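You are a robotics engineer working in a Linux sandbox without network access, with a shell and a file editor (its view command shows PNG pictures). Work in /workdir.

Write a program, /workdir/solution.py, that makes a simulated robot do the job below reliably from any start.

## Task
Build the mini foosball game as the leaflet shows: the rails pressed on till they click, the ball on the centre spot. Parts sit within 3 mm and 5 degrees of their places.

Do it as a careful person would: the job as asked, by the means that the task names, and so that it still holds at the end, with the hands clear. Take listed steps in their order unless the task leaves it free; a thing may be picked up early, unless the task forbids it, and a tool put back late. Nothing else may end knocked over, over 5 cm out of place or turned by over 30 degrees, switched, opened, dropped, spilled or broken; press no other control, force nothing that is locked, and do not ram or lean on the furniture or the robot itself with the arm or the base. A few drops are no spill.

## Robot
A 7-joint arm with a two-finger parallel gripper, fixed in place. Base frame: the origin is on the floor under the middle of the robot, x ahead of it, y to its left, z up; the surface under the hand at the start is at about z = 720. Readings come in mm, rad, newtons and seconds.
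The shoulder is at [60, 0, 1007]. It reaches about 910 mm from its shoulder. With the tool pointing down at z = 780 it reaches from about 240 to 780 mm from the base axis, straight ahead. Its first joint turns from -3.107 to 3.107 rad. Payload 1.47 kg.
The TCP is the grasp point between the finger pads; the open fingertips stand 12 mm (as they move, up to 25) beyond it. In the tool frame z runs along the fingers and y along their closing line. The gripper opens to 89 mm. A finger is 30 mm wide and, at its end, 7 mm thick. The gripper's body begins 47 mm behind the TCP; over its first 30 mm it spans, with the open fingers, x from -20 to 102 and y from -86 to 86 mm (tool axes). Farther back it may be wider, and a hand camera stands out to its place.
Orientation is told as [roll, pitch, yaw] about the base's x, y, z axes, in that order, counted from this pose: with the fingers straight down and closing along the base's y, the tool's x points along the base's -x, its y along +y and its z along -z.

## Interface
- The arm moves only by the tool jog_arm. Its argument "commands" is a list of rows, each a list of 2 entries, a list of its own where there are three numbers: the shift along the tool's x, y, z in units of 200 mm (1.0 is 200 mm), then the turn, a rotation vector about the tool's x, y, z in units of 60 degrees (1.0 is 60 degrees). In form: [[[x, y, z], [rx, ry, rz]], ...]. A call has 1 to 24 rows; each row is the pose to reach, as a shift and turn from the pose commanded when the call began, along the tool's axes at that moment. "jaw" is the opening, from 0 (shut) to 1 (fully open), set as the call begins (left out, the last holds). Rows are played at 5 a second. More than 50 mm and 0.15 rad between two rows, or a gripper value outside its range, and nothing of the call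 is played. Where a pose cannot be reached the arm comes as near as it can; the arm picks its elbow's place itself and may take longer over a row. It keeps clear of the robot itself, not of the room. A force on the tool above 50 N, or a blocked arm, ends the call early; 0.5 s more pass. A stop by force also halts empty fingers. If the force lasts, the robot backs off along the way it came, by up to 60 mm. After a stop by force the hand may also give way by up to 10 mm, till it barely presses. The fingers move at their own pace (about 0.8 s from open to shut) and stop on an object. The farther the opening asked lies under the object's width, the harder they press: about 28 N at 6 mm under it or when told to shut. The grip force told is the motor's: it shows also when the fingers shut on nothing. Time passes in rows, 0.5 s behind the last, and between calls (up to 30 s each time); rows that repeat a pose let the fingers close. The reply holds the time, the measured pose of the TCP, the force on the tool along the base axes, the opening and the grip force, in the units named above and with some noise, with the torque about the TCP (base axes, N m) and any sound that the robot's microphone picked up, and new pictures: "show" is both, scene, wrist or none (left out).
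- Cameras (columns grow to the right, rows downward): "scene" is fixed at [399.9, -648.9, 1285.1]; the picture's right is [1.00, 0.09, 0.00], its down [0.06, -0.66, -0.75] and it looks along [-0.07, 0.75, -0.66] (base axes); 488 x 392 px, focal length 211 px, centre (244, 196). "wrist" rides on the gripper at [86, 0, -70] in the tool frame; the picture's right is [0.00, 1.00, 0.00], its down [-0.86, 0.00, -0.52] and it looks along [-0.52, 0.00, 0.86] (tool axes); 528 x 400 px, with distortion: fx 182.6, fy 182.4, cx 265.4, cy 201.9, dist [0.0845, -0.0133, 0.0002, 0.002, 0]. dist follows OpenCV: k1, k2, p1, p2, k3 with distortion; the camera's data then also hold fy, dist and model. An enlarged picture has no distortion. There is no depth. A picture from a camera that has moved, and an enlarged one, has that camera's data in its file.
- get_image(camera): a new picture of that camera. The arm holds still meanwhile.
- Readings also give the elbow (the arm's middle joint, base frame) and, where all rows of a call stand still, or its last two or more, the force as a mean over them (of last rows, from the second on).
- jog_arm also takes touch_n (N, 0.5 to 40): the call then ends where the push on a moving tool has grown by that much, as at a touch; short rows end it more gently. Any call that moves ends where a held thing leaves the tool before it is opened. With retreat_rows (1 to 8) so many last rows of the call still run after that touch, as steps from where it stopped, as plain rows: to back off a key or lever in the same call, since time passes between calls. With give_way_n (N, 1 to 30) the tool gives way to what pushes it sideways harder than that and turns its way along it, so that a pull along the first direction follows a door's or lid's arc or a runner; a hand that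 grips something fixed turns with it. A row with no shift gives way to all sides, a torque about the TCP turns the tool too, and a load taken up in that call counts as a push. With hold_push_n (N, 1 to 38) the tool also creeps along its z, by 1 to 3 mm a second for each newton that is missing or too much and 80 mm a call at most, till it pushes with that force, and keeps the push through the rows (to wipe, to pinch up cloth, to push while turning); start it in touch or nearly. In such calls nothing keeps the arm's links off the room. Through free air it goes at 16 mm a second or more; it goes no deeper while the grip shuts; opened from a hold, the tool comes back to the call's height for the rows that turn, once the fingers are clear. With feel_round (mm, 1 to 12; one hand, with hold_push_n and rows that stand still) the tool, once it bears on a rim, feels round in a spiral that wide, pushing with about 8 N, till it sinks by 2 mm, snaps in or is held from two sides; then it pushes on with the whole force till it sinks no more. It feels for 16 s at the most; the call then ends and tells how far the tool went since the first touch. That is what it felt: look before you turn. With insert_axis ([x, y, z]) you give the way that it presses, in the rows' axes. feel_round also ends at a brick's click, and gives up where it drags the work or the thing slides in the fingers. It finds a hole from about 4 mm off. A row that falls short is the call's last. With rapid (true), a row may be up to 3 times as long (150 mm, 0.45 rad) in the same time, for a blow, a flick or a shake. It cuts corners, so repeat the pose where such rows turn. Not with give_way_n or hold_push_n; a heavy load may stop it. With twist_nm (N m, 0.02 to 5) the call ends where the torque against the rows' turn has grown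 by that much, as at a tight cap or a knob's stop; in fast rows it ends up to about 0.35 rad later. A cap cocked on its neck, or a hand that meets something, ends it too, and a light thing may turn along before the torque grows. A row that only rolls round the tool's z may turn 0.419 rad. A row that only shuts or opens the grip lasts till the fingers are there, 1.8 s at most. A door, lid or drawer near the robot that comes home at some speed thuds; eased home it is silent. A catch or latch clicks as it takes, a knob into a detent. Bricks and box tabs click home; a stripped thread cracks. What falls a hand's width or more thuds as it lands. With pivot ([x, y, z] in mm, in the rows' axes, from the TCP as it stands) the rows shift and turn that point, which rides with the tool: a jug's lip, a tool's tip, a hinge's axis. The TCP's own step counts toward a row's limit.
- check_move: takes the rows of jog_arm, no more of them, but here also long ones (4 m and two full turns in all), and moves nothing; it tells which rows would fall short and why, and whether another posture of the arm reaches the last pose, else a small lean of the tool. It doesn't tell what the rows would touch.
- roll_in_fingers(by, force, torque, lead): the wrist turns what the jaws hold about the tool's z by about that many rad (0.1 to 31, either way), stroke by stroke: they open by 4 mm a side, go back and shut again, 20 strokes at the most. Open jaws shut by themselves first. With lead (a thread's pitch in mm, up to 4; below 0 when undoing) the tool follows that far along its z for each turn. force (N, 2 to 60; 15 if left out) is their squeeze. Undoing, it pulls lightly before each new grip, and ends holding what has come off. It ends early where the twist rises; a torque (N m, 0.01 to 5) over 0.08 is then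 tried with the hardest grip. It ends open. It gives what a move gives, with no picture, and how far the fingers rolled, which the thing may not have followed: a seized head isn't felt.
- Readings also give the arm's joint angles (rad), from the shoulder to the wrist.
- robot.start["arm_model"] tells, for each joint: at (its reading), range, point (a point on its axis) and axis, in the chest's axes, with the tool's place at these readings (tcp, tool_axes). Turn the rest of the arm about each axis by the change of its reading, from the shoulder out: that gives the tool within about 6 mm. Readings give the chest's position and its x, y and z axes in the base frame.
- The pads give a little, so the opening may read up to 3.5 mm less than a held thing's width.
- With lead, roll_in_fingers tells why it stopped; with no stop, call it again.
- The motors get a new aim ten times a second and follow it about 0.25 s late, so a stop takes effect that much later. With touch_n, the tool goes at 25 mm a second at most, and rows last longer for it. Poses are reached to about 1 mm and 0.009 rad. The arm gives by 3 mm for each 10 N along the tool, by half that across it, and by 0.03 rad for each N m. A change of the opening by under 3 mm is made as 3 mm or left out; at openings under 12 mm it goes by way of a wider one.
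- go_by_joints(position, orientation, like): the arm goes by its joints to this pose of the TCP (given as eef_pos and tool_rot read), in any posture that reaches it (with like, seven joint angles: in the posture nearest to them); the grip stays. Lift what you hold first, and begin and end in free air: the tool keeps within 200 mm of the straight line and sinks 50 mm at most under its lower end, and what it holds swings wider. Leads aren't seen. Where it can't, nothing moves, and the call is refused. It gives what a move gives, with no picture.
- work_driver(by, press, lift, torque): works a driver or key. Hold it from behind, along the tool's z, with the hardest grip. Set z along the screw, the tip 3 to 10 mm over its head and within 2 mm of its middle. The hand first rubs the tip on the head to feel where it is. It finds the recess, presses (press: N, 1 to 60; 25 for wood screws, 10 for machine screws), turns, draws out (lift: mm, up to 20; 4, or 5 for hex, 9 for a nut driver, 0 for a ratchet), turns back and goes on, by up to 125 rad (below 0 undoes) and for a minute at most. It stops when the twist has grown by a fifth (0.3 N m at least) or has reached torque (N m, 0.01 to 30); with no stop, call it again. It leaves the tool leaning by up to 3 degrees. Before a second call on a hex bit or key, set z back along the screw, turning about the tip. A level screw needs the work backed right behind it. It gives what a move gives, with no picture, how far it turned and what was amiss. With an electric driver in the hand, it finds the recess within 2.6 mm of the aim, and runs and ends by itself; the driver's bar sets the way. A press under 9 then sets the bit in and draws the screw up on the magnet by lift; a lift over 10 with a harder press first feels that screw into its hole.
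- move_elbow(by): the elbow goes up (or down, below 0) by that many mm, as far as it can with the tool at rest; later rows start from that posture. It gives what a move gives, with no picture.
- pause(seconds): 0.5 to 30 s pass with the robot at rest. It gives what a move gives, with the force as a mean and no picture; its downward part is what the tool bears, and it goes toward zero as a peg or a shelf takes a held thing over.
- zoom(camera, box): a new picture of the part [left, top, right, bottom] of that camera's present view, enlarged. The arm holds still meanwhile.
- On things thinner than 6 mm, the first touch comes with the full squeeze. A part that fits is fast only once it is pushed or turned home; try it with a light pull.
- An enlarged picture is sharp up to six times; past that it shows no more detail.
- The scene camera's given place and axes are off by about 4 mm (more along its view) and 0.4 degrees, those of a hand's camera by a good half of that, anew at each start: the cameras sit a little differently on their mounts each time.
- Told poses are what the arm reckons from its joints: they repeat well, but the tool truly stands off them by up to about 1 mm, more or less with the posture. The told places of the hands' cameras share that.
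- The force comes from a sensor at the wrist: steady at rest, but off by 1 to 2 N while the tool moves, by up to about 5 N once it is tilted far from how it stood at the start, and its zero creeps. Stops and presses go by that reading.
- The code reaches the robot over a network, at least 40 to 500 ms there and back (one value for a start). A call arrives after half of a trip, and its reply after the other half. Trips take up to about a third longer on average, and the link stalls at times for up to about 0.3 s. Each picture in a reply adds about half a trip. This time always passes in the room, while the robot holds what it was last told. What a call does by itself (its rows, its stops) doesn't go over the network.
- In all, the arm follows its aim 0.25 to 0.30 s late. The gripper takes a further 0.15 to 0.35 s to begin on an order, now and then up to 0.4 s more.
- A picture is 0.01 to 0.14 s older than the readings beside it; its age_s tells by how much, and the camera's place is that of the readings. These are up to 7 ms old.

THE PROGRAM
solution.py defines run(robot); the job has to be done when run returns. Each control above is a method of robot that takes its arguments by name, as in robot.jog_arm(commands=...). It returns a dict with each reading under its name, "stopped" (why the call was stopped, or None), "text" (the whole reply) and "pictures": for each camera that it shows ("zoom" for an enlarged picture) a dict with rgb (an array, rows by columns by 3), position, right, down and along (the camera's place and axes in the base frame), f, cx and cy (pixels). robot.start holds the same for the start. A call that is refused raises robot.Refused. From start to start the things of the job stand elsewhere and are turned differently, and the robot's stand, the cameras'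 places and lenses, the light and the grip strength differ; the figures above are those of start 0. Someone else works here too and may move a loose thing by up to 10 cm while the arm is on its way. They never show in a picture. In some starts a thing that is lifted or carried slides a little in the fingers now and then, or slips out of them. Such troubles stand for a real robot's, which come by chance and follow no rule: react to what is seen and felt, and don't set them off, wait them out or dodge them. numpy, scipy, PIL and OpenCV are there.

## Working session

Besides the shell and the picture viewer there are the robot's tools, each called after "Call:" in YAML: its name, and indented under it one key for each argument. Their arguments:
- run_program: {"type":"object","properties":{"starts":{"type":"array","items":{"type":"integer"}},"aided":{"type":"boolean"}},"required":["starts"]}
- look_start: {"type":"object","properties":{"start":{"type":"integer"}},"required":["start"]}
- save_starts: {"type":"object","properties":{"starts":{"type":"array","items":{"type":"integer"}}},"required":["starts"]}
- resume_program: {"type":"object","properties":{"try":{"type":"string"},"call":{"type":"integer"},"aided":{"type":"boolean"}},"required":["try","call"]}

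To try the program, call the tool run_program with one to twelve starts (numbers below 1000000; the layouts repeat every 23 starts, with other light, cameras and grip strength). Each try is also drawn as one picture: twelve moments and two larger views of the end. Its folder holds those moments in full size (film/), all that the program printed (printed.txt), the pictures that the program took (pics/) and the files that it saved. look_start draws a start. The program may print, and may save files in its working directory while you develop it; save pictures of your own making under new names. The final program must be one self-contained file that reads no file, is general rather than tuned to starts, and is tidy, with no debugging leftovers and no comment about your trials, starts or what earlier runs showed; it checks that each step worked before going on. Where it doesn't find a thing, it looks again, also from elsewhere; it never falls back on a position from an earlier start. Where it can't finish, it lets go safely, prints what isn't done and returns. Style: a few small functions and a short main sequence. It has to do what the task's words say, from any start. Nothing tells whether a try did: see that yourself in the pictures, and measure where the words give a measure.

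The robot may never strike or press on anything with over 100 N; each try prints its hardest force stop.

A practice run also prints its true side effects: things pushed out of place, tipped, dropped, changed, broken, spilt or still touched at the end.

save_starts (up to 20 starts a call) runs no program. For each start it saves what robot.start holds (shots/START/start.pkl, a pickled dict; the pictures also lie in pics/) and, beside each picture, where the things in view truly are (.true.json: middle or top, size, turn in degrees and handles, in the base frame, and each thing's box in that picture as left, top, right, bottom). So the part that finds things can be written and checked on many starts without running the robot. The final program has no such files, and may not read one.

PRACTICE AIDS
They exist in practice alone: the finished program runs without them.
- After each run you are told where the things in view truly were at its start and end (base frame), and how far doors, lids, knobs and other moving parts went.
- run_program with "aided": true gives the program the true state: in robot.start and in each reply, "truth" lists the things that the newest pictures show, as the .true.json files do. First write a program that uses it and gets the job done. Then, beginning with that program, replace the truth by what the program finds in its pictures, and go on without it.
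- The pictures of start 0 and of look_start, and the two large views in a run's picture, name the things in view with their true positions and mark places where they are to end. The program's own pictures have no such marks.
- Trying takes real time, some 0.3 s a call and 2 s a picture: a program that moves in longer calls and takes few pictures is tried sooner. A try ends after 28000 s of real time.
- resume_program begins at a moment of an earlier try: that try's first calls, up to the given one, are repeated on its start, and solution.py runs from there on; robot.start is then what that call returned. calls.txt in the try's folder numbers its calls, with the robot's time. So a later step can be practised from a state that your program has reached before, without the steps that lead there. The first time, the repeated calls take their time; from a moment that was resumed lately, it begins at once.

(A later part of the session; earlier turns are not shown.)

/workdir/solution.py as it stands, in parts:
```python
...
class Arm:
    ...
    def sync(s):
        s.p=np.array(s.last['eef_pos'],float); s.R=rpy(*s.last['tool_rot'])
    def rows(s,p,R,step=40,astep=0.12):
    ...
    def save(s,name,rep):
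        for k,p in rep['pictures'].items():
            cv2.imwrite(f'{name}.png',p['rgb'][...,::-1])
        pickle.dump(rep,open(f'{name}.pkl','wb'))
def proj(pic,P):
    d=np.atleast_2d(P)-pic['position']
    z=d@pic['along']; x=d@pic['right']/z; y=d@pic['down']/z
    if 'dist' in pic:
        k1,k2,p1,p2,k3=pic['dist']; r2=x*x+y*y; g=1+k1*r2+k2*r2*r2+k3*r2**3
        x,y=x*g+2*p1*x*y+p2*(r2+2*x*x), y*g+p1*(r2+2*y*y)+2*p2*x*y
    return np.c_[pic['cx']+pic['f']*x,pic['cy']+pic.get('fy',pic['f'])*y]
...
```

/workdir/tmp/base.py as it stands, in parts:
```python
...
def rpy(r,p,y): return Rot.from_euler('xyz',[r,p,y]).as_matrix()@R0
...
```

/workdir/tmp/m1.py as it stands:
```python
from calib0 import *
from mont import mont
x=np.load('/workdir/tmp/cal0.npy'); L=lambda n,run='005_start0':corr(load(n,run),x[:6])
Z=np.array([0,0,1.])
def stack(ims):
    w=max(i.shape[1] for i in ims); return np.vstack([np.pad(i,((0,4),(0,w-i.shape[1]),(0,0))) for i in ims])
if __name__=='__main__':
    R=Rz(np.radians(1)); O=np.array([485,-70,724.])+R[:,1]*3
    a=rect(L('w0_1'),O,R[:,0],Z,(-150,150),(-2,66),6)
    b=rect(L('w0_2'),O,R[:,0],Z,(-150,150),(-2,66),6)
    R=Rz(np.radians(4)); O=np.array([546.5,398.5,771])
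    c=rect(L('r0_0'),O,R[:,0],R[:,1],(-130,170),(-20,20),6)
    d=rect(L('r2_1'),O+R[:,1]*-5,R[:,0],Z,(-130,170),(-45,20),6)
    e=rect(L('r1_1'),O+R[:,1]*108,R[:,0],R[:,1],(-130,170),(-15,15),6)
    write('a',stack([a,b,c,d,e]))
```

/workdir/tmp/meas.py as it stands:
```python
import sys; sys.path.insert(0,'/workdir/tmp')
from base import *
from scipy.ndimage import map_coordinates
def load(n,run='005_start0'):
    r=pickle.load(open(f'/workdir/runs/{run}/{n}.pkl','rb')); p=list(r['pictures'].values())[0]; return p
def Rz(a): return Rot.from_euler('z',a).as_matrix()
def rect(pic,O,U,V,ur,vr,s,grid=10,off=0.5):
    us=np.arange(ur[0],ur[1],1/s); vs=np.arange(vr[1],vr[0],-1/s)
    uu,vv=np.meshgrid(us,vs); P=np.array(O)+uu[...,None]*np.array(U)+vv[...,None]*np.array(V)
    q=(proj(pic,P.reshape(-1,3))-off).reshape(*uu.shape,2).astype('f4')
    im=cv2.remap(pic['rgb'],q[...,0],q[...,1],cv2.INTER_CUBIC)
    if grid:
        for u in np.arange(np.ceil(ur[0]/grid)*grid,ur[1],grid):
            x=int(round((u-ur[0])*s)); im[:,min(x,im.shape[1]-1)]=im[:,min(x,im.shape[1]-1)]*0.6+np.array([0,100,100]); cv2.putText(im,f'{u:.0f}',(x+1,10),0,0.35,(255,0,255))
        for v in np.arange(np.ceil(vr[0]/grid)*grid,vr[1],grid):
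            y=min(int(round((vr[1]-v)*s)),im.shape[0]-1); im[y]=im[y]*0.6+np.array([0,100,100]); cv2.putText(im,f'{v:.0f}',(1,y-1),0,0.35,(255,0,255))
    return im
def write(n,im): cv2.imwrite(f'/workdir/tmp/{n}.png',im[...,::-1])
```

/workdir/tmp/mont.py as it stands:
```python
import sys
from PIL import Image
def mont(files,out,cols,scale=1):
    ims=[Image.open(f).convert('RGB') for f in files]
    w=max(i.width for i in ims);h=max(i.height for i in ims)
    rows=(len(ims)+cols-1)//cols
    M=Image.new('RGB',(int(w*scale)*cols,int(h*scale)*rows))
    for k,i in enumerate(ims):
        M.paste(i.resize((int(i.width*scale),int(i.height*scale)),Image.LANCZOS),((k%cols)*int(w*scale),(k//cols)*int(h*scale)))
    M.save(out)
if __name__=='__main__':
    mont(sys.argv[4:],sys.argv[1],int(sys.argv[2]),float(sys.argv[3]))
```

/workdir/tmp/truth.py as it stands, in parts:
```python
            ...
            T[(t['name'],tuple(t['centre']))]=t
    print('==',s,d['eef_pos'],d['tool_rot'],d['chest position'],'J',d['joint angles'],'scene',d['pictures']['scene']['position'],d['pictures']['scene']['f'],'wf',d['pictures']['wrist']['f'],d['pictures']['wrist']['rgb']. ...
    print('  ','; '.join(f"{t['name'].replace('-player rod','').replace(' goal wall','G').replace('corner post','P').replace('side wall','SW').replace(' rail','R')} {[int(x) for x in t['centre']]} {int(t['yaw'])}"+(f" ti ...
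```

View /workdir/tmp/a.png

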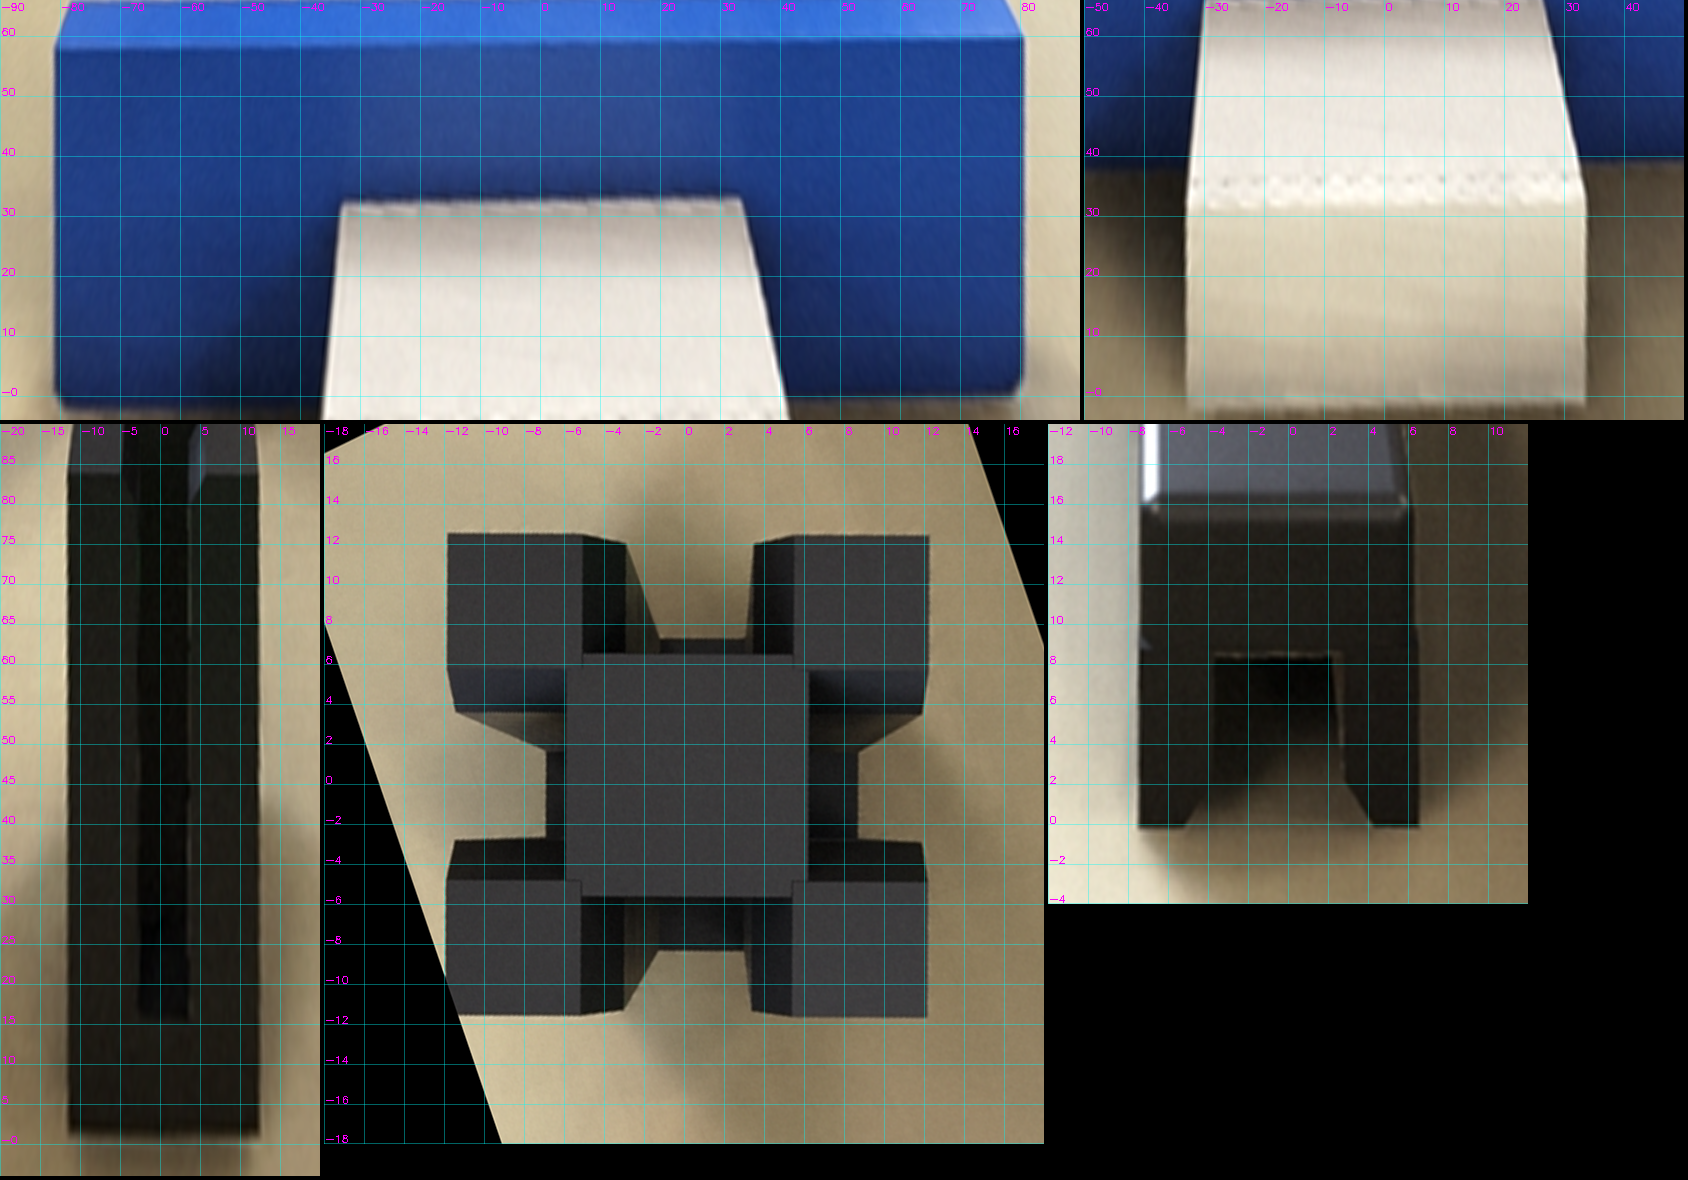

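View /workdir/tmp/b.png

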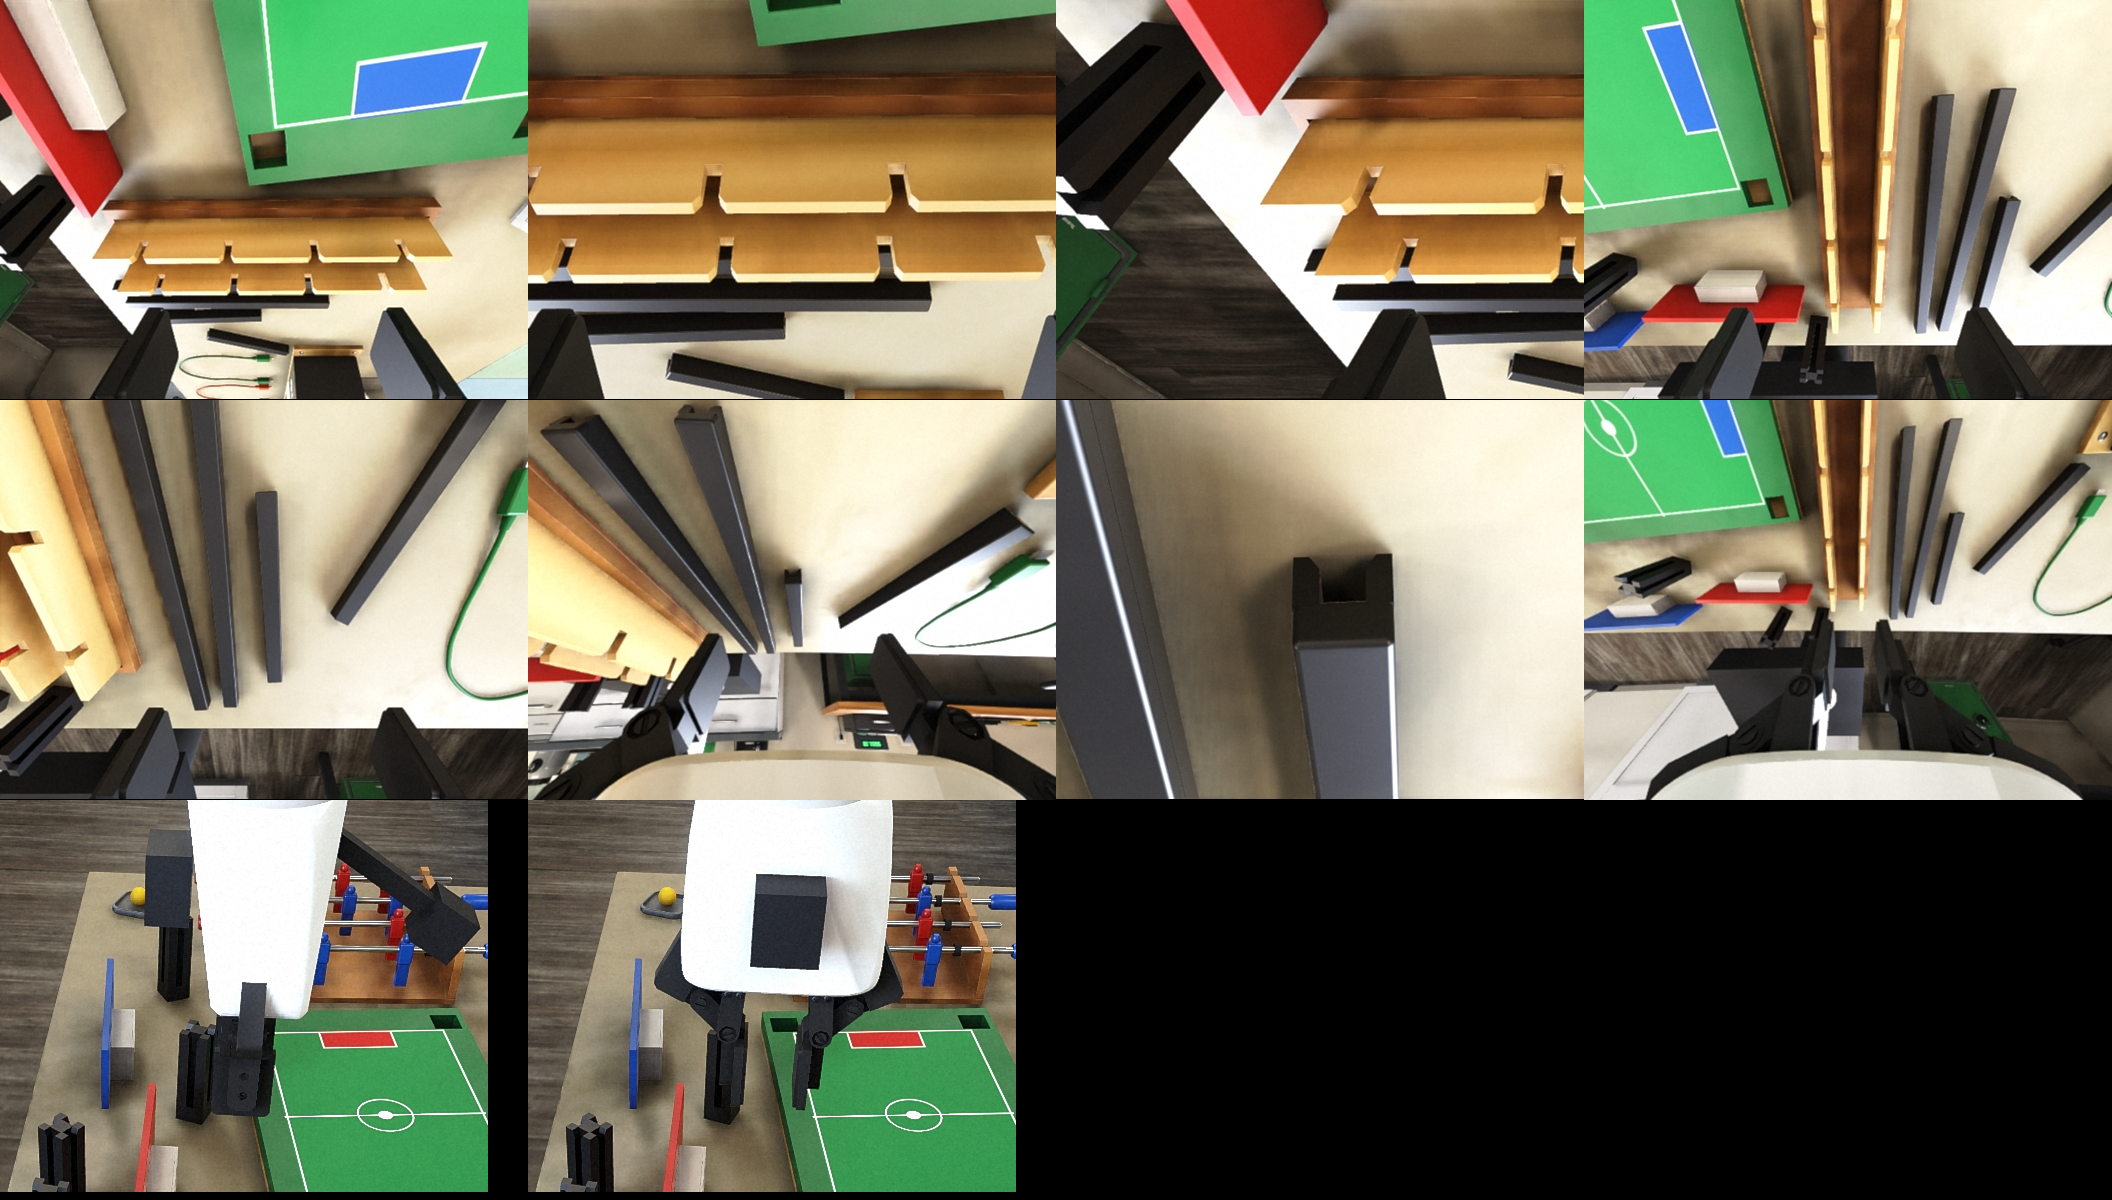

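```bash
cd /workdir
cd tmp; cat > m2.py <<'E'
from m1 import *
def hstack(ims):
    h=max(i.shape[0] for i in ims); return np.hstack([np.pad(i,((0,h-i.shape[0]),(0,4),(0,0))) for i in ims])
P=np.array([420,-100,950.])
p=load('f2'); R=rpy(0,0,-1.57)
f=rect(p,P-R[:,0]*15,R[:,1],-R[:,2],(-90,90),(-40,140),4)
p=load('f1'); R=rpy(0,0,-3.14)
g=rect(p,P+R[:,1]*20,R[:,0],-R[:,2],(-80,130),(-40,140),4)
write('b',(255*(hstack([f,g])/255.)**.6).astype('u1'))
E
python3 m2.py
```

```text
(no output)
```

View /workdir/tmp/b.png

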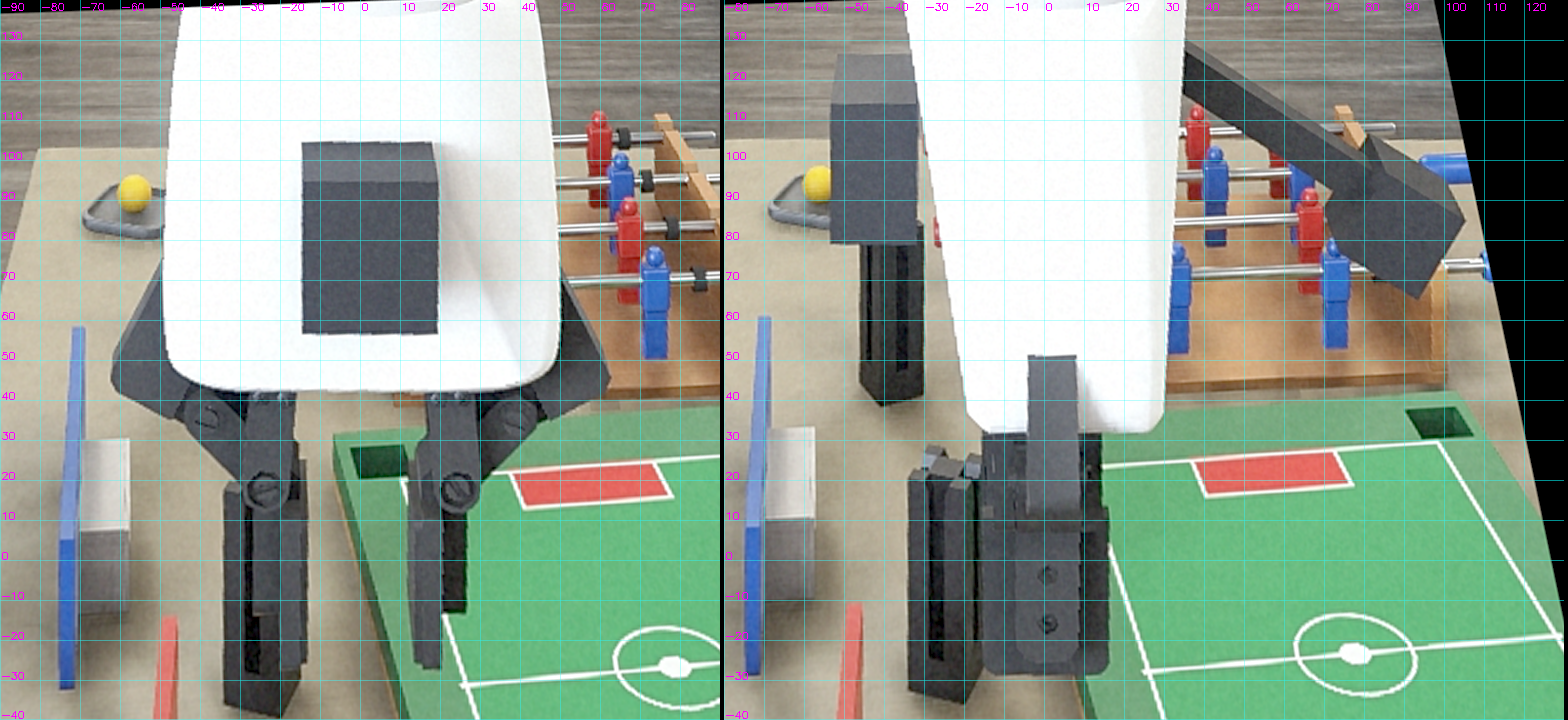

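```bash
cd /workdir
mkdir -p src; cat > src/10_head.py <<'E'
"""Builds the mini foosball game. Lengths are in mm, poses are 4x4 matrices.

The hand camera is calibrated on the board. Parts are found by their colours in several views,
and measured, on the table and in the fingers, by fitting their edges to enlarged pictures.
"""
from itertools import product

import cv2
import numpy as np
from numpy.linalg import inv, norm
from scipy.spatial.transform import Rotation

PI = np.pi
TABLE = 720.0
UP = np.array([0.0, 0.0, 1.0])


class Trouble(Exception):
    """A step did not work."""


# ---------------------------------------------------------------- geometry

def frame(at=(0, 0, 0), turn=(0, 0, 0)):
    pose = np.eye(4)
    pose[:3, :3] = Rotation.from_rotvec(turn).as_matrix()
    pose[:3, 3] = at
    return pose


def turned(yaw, at=(0, 0, 0)):
    return frame(at, (0, 0, yaw))


def raised(pose, by):
    return frame((0, 0, by)) @ pose


def put(pose, points):
    return np.asarray(points, float) @ pose[:3, :3].T + pose[:3, 3]


def twist(start, end):
    """Shift and rotation vector from one pose to another, along the axes of the first."""
    step = inv(start) @ end
    return np.r_[step[:3, 3], Rotation.from_matrix(step[:3, :3]).as_rotvec()]


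def unit(vectors):
    return vectors / (norm(vectors, axis=-1, keepdims=True) + 1e-9)


def heading(vector):
    return np.arctan2(vector[1], vector[0])


def wrapped(angle):
    return (angle + PI) % (2 * PI) - PI


def spaced(low, high, step):
    """The middles of equal pieces, each at most a step long."""
    count = max(1, int(np.ceil((high - low) / step)))
    return low + (np.arange(count) + 0.5) * (high - low) / count


def lattice(*axes):
    return np.stack(np.meshgrid(*axes, indexing="ij"), -1).reshape(-1, len(axes))


def box(x, y, z):
    """A box as its two corners. A single number stands for that much to both sides."""
    return np.array([sorted(side) if np.ndim(side) else (-side, side) for side in (x, y, z)], float).T


def distance(points, boxes):
    """From each point to the nearest box; negative inside."""
    beyond = np.maximum(boxes[:, 0] - points[:, None], points[:, None] - boxes[:, 1])
    return (norm(np.maximum(beyond, 0), axis=2) + np.minimum(beyond.max(2), 0)).min(1)


def hidden(eye, points, boxes, grow):
    """Which points lie behind a box, seen from the eye."""
    rays = (points - eye + 1e-9)[:, None]
    one, other = (boxes[:, 0] - grow - eye) / rays, (boxes[:, 1] + grow - eye) / rays
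    enter, leave = np.minimum(one, other).max(2), np.maximum(one, other).min(2)
    return ((enter < leave) & (enter < 1) & (leave > 0)).any(1)


E
cat > src/20_shapes.py <<'E'
# ---------------------------------------------------------------- the parts

def segment(start, end):
    """Rows of (point, direction) along a line."""
    start, end = np.array(start, float), np.array(end, float)
    length = norm(end - start)
    shares = spaced(0, 1, np.clip(length / 25, 2, 5) / length)[:, None]
    return np.c_[start + shares * (end - start), np.tile((end - start) / length, (len(shares), 1))]


def circle(centre, radius, axis, count=24):
    one = unit(np.cross(axis, (0.3, 0.5, 0.1)))
    angles = spaced(0, 2 * PI, 2 * PI / count)[:, None]
    spokes = np.cos(angles) * one + np.sin(angles) * np.cross(axis, one)
    return np.c_[centre + radius * spokes, np.cross(axis, spokes)]


def creases(boxes):
    """The edges of a union of boxes, without the seams between flush faces."""
    found = []
    for solid, axis, (i, j) in product(boxes, range(3), product((0, 1), repeat=2)):
        across = np.roll(np.eye(3), -axis, 0)[1:]
        corner = solid[i] * across[0] + solid[j] * across[1]
        rows = segment(*(corner + np.eye(3)[axis] * solid[end] for end in (0, 1)))
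        filled = sum(distance(rows[:, :3] + 0.2 * np.dot(signs, across), boxes) < 0
                     for signs in product((-1, 1), repeat=2))
        found.append(rows[filled % 2 == 1])
    return np.vstack(found)


class Shape:
    """A kind of part. Its x runs along it, its z is up in the game, and the jaws close along its y.

    solids: (colour, box) pairs; rounds: (colour, from x, to x, radius); marks: printed edges.
    """

    def __init__(self, name, solids=(), rounds=(), marks=(), turns=1):
        self.name, self.rounds = name, rounds
        self.twins = [turned(2 * PI * k / turns) for k in range(turns)]
        cores = [(colour, box((a, b), 0.8 * r, 0.8 * r)) for colour, a, b, r in rounds]
        self.solids = [*solids, *cores]
        self.boxes = np.array([solid for _, solid in self.solids])
        rims = [circle((x, 0, 0), r, (1, 0, 0), 16) for colour, *ends, r in rounds if colour for x in ends]
        flats = [creases(self.boxes[:len(solids)])] if solids else []
        self.edges = np.vstack([*flats, *rims, *marks])

    def outline(self, eye):
        rows = [self.edges]
        for (_, start, end, radius), side in product(self.rounds, (-1, 1)):
            aside = side * radius * unit(np.cross((1, 0, 0), eye))
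            rows.append(segment(aside + (start, 0, 0), aside + (end, 0, 0)))
        rows = np.vstack(rows)
        return rows[~hidden(eye, rows[:, :3], self.boxes, -0.1)]


class Ball(Shape):
    def outline(self, eye):
        return circle((0, 0, 0), 10, unit(eye), 48)


def make_board():
    lines = [((-130, y), (130, y)) for y in (-80.7, 80.7)] + [((x, -78), (x, 78)) for x in (-132, 132)]
    for side in (-1, 1):
        lines += [((0, side * 26), (0, side * 78)), ((side * 105.1, -30), (side * 105.1, 30))]
        lines += [((side * 107, y), (side * 130, y)) for y in (-32.5, 32.5)]
    marks = [circle((0, 0, 0.6), radius, UP, 36) for radius in (21.4, 23.6, 6.3)]
    for (start, end), side in product(lines, (-1.1, 1.1)):
        aside = side * unit(np.cross(UP, (*np.subtract(end, start), 0))) + 0.6 * UP
        marks.append(segment(aside + (*start, 0), aside + (*end, 0)))
    solids = [(None, box(172, 105, (-24, -16))), ("green", box(134.7, 105, (-16, 0)))]
    for side in (-1, 1):
        solids += [("green", box((side * 159.3, side * 172), 105, (-16, 0))),
                   ("green", box((side * 134.7, side * 159.3), 74.7, (-16, 0)))]
        solids += [("green", box((side * 134.7, side * 159.3), (y * 99.3, y * 105), (-16, 0))) for y in (-1, 1)]
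    return Shape("board", solids, marks=marks)


def make_post():
    solids = [box(12, 12, (0, 16)), box(6, 6, (16, 84))]
    for x, y in product((-1, 1), repeat=2):
        solids += [box((x * gap, x * 12), (y * gap, y * 12), z) for gap, z in ((3.3, (16, 80)), (5.3, (80, 84)))]
    return Shape("corner post", [("black", solid) for solid in solids], turns=4)


def make_side_wall():
    solids = [box(140.5, 3, (0, 40))]
    for gap, z in ((3.5, (40, 57)), (6, (57, 60))):
        ends = [-140.5, *(x + side * gap for x in NOTCHES for side in (-1, 1)), 140.5]
        solids += [box(x, 3, z) for x in zip(ends[::2], ends[1::2])]
    return Shape("side wall", [("wood", solid) for solid in solids], turns=2)


def make_goal_wall(colour):
    solids = [box(80.5, 3, (30, 60)), box((-80.5, -30.5), 3, (0, 30)), box((30.5, 80.5), 3, (0, 30))]
    net = [box(33.5, (3, 24), (30, 33)), box(33.5, (21, 24), (0, 30))]
    net += [box((side * 30.5, side * 33.5), (3, 21), (0, 30)) for side in (-1, 1)]
    return Shape(f"{colour} goal wall", [(colour, solid) for solid in solids] + [("white", solid) for solid in net])


def make_rod(colour, players):
    solids = [(colour, box((x - half, x + half), y, z)) for x in players
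              for half, y, z in ((6.5, 5, (-13, 6)), (5.5, 3.5, (-39, -13)), (3, 3, (6, 14)))]
    rounds = [(None, -114, 115, 3), (colour, 115, 159, 8), ("black", -65, -59, 5.8), ("black", 59, 65, 5.8)]
    return Shape(f"{colour} {len(players)}-player rod", solids, rounds)


def make_rail(name, half):
    solids = [box(half, 7, (8.3, 16)), box(half, (3.3, 7), (0, 8.3)), box(half, (-7, -3.3), (0, 8.3))]
    return Shape(name, [("black", solid) for solid in solids], turns=2)


NOTCHES = (-105, -35, 35, 105)
BOARD, POST, SIDE_WALL = make_board(), make_post(), make_side_wall()
RED_WALL, BLUE_WALL = make_goal_wall("red"), make_goal_wall("blue")
RED_TWO, RED_THREE = make_rod("red", (-39, 39)), make_rod("red", (-48, 0, 48))
BLUE_TWO, BLUE_THREE = make_rod("blue", (-39, 39)), make_rod("blue", (-48, 0, 48))
LONG_RAIL, SHORT_RAIL = make_rail("long rail", 134), make_rail("short rail", 74)
BALL = Ball("ball", [("yellow", box(6, 6, 6))])


E
cat > src/30_arm.py <<'E'
# ---------------------------------------------------------------- the arm

DOWN = np.diag([-1.0, 1.0, -1.0, 1.0])
FULL_OPENING = 89.0


def fingertip(opening):
    """How far the fingertips stand beyond the TCP."""
    return np.sqrt(55 ** 2 - (opening / 2 - 9) ** 2) - 30


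def hand_boxes(opening):
    """Fingers, links, body and camera, in the tool frame."""
    tip, boxes = fingertip(opening), [box((-22, 31), 50, (-160, -45)), box((30, 104), 17, (-125, -52))]
    for side in (-1, 1):
        for wide, thick, back in ((15.5, 7, (0, 40)), (9, 13, (6, 40)), (15, 19, (36, 52)), (9, 32, (50, 62)),
                                  (9, 49, (60, 78))):
            boxes.append(box(wide, (side * opening / 2, side * (opening / 2 + thick)), tip - np.array(back)))
    return np.array(boxes)


class Arm:
    def __init__(self, robot):
        self.robot = robot
        self.note(robot.start)
        chest = np.array(robot.start["chest position"])
        self.shoulder = chest + robot.start["arm_model"]["point"][1]

    def note(self, reply):
        self.reply, self.opening = reply, reply["gripper_width"]
        turn = Rotation.from_euler("xyz", reply["tool_rot"]).as_rotvec()
        self.pose = frame(reply["eef_pos"], turn) @ DOWN
        return reply["stopped"]

    def spare_reach(self, pose):
        """How far the arm is from being stretched out, or from folding onto itself."""
        along = pose[:3, 2]
        flange = pose[:3, 3] - 247 * along - self.shoulder
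        wrist = flange - 76 * unit(flange - along * (flange @ along))
        return min(649 - norm(wrist), norm(flange[:2]) - 185)

    def polar(self, pose):
        """Bearing, radius and height about the shoulder, the last joint's turn, and the tool's lean."""
        x, y, z = pose[:3, 3] - self.shoulder
        bearing = np.arctan2(y, x)
        lean = unit(np.cross(-UP, pose[:3, 2])) * np.arccos(np.clip(-pose[2, 2], -1, 1))
        spin = wrapped(heading((frame(turn=-lean) @ pose)[:3, 0]) - bearing)
        return np.r_[bearing, np.hypot(x, y), z, spin, put(turned(-bearing), lean)]

    def from_polar(self, bearing, radius, height, spin, *lean):
        base = turned(bearing, self.shoulder)
        return base @ frame((radius, 0, height), lean or (0, 0, 0)) @ turned(spin + PI) @ DOWN

    def follow(self, poses, **options):
        """Passes through the poses; returns why it stopped early, or None."""
        for first in range(0, len(poses), 24):
            steps = [twist(self.pose, pose) for pose in poses[first:first + 24]]
            rows = [[list(step[:3] / 200), list(step[3:] * 3 / PI)] for step in steps]
            if self.note(self.robot.jog_arm(commands=rows, **options)):
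                return self.reply["stopped"]

    def line(self, goal, step=25, **options):
        way = twist(self.pose, goal)
        count = int(max(norm(way[:3]) / step, norm(way[3:]) / 0.1)) + 1
        return self.follow([self.pose @ frame(*(way * k / count).reshape(2, 3)) for k in range(1, count + 1)],
                           **options)

    def swing(self, goal, **options):
        """Goes round the shoulder, the way that the last joint allows, drawing in while it turns."""
        start, end = self.polar(self.pose), self.polar(goal)
        way = end - start
        way[0] = wrapped(way[0])
        middle = start + way / 2
        draw_in = np.clip(middle[1] - 440, 0, 150) * min(1, abs(way[3]) / 1.2)
        length = np.hypot(way[0] * max(start[1], end[1]), norm(way[1:3])) + 2 * draw_in
        count = int(max(length / 28, (abs(way[0] + way[3]) + norm(way[4:])) / 0.085)) + 3
        shares = np.arange(1, count + 1) / count
        shares -= np.sin(2 * PI * shares) / (6 * PI)
        inward = np.eye(len(way))[1] * draw_in
        return self.follow([self.from_polar(*(start + share * way - inward * np.sin(PI * share)))
                            for share in shares], **options)

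    def travel(self, goal, height, **options):
        """Up to the height, across, and down to the goal."""
        if self.pose[2, 3] < height - 5 and self.line(raised(self.pose, height - self.pose[2, 3]), **options):
            return self.reply["stopped"]
        below = max(0, height - goal[2, 3])
        return self.swing(raised(goal, below), **options) or (self.line(goal) if below else None)

    def jaws(self, opening):
        return self.follow([self.pose] * 3, jaw=opening / FULL_OPENING)


E
cat > src/40_see.py <<'E'
# ---------------------------------------------------------------- pictures

def camera_pose(picture):
    axes = np.c_[picture["right"], picture["down"], picture["along"]]
    return frame(picture["position"], Rotation.from_matrix(axes).as_rotvec())


class View:
    """A picture without distortion, its camera's pose, and the hand that stands in the way."""

    def __init__(self, picture, pose, hand, opening):
        self.rgb = cv2.GaussianBlur(picture["rgb"].astype(np.float32), (0, 0), 0.7)
        self.focal, self.centre = picture["f"], np.array([picture["cx"], picture["cy"]]) - 0.5
        self.pose, self.hand, self.opening = pose, hand, opening

    def pixels(self, points):
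        local = put(inv(self.pose), points)
        return self.centre + self.focal * local[..., :2] / np.maximum(local[..., 2:], 1e-3)

    def sees(self, points, others=()):
        at, eye = self.pixels(points), self.pose[:3, 3]
        seen = ((at > 3) & (at < np.array(self.rgb.shape[1::-1]) - 4)).all(1)
        for boxes, pose in [(hand_boxes(self.opening)[2:], self.hand), *others]:
            seen[seen] = ~hidden(put(inv(pose), eye), put(inv(pose), points[seen]), boxes, 1.0)
        return seen

    def sample(self, image, points):
        at = self.pixels(points).astype(np.float32)
        return cv2.remap(image, at, None, cv2.INTER_LINEAR, borderMode=cv2.BORDER_REPLICATE)


class Camera:
    """The hand camera. Its true pose is the told one times self.error."""

    def __init__(self, arm):
        self.arm, self.error = arm, np.eye(4)
        self.lens = arm.robot.start["pictures"]["wrist"]
        self.mount = inv(arm.pose) @ camera_pose(self.lens)

    def look(self, points=None):
        """A picture enlarged to show the points, or else all that lies ahead of the fingers."""
        size = np.array(self.lens["rgb"].shape[1::-1], float)
        low, high = size * (0.125, 0), size * (0.875, 0.75)
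        if points is not None:
            local = put(inv(self.arm.pose @ self.mount @ self.error), points)
            rays = local[:, :2] / np.maximum(local[:, 2:], 1)
            squared = np.minimum((rays ** 2).sum(1, keepdims=True), 2)
            bend = 1 + self.lens["dist"][0] * squared + self.lens["dist"][1] * squared ** 2
            at = np.clip((self.lens["cx"], self.lens["cy"]) + self.lens["f"] * rays * bend, 0, size)
            half = size * np.clip(((at.max(0) - at.min(0)) / size).max() / 2, 0.085, 0.5)
            middle = np.clip((at.max(0) + at.min(0)) / 2, half, size - half)
            low, high = middle - half, middle + half
        picture = self.arm.robot.zoom(camera="wrist", box=[int(v) for v in (*low, *high)])["pictures"]["zoom"]
        told = camera_pose(picture)
        return View(picture, told @ self.error, told @ inv(self.mount), self.arm.opening)

    def stance(self, target, spin, away, lean=0.0):
        """A tool pose that has the target in the middle of the free view, leaning where it is far."""
        offset = (self.mount[0, 3] - 0.3 * away, 0, self.mount[2, 3] + away)
        bearing = heading(target - self.arm.shoulder)
        poses = [turned(bearing, target) @ frame(turn=(0, -lean - more, 0)) @ turned(spin + PI) @ DOWN
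                 @ frame(np.negative(offset)) for more in (0, 0.15, -0.15, 0.3, -0.3, 0.45, 0.6, 0.75)]
        return max(poses, key=lambda pose: min(self.arm.spare_reach(pose), 15))


E
cat > build.sh <<'E'
#!/bin/bash
cd /workdir; cat src/[0-9]*.py "$@" > solution.py; python3 -m py_compile solution.py
E
chmod +x build.sh; mkdir -p dbg; cat > dbg/collect.py <<'E'

import pickle
def run(robot):
    arm=Arm(robot); cam=Camera(arm)
    b=[t for t in robot.start['truth'] if t['name']=='game board'][0]
    board=turned(np.radians(b['yaw']),(*b['centre'][:2],744))
    log=[]
    z=robot.zoom
    class R:
        def __getattr__(s,k): return getattr(robot,k)
        def zoom(s,**k):
            r=z(**k); log.append((r['pictures']['zoom'],arm.opening,r['truth'])); return r
    arm.robot=R()
    C=board[:3,3]; out=board[:3,1]*np.sign(board[:3,1]@(C-arm.shoulder)); left=np.cross(UP,out)
    def go(t,spin,away,lean=0):
        p=cam.stance(t,spin,away,lean); s=arm.travel(p,900)
        print(np.round(p[:3,3]),np.round(twist(p,arm.pose),3),arm.reply['joint angles'],s); cam.look()
    s=np.sign(arm.polar(arm.pose)[3])
    for spin,away,lean in ((2.5*s,230,0.15),(1.2*s,230,0),(0,200,0.3),(0,260,-0.2),(-1.5*s,230,0)): go(C,spin,away,lean)
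    for k in (480,240,0,-240,-480): go(C-24*UP-50*out+k*left,0,360,0)
    for k in (-450,-150,150,450): go(C-24*UP-190*out+k*left,-s*1.57,360,0)
    arm.travel(cam.stance(C+230*out+90*UP,-s*2.6,300,0.4),1000); cam.look()
    pickle.dump(dict(log=log,start=robot.start),open('data.pkl','wb'))
E
./build.sh dbg/collect.py
```

```text
(no output)
```

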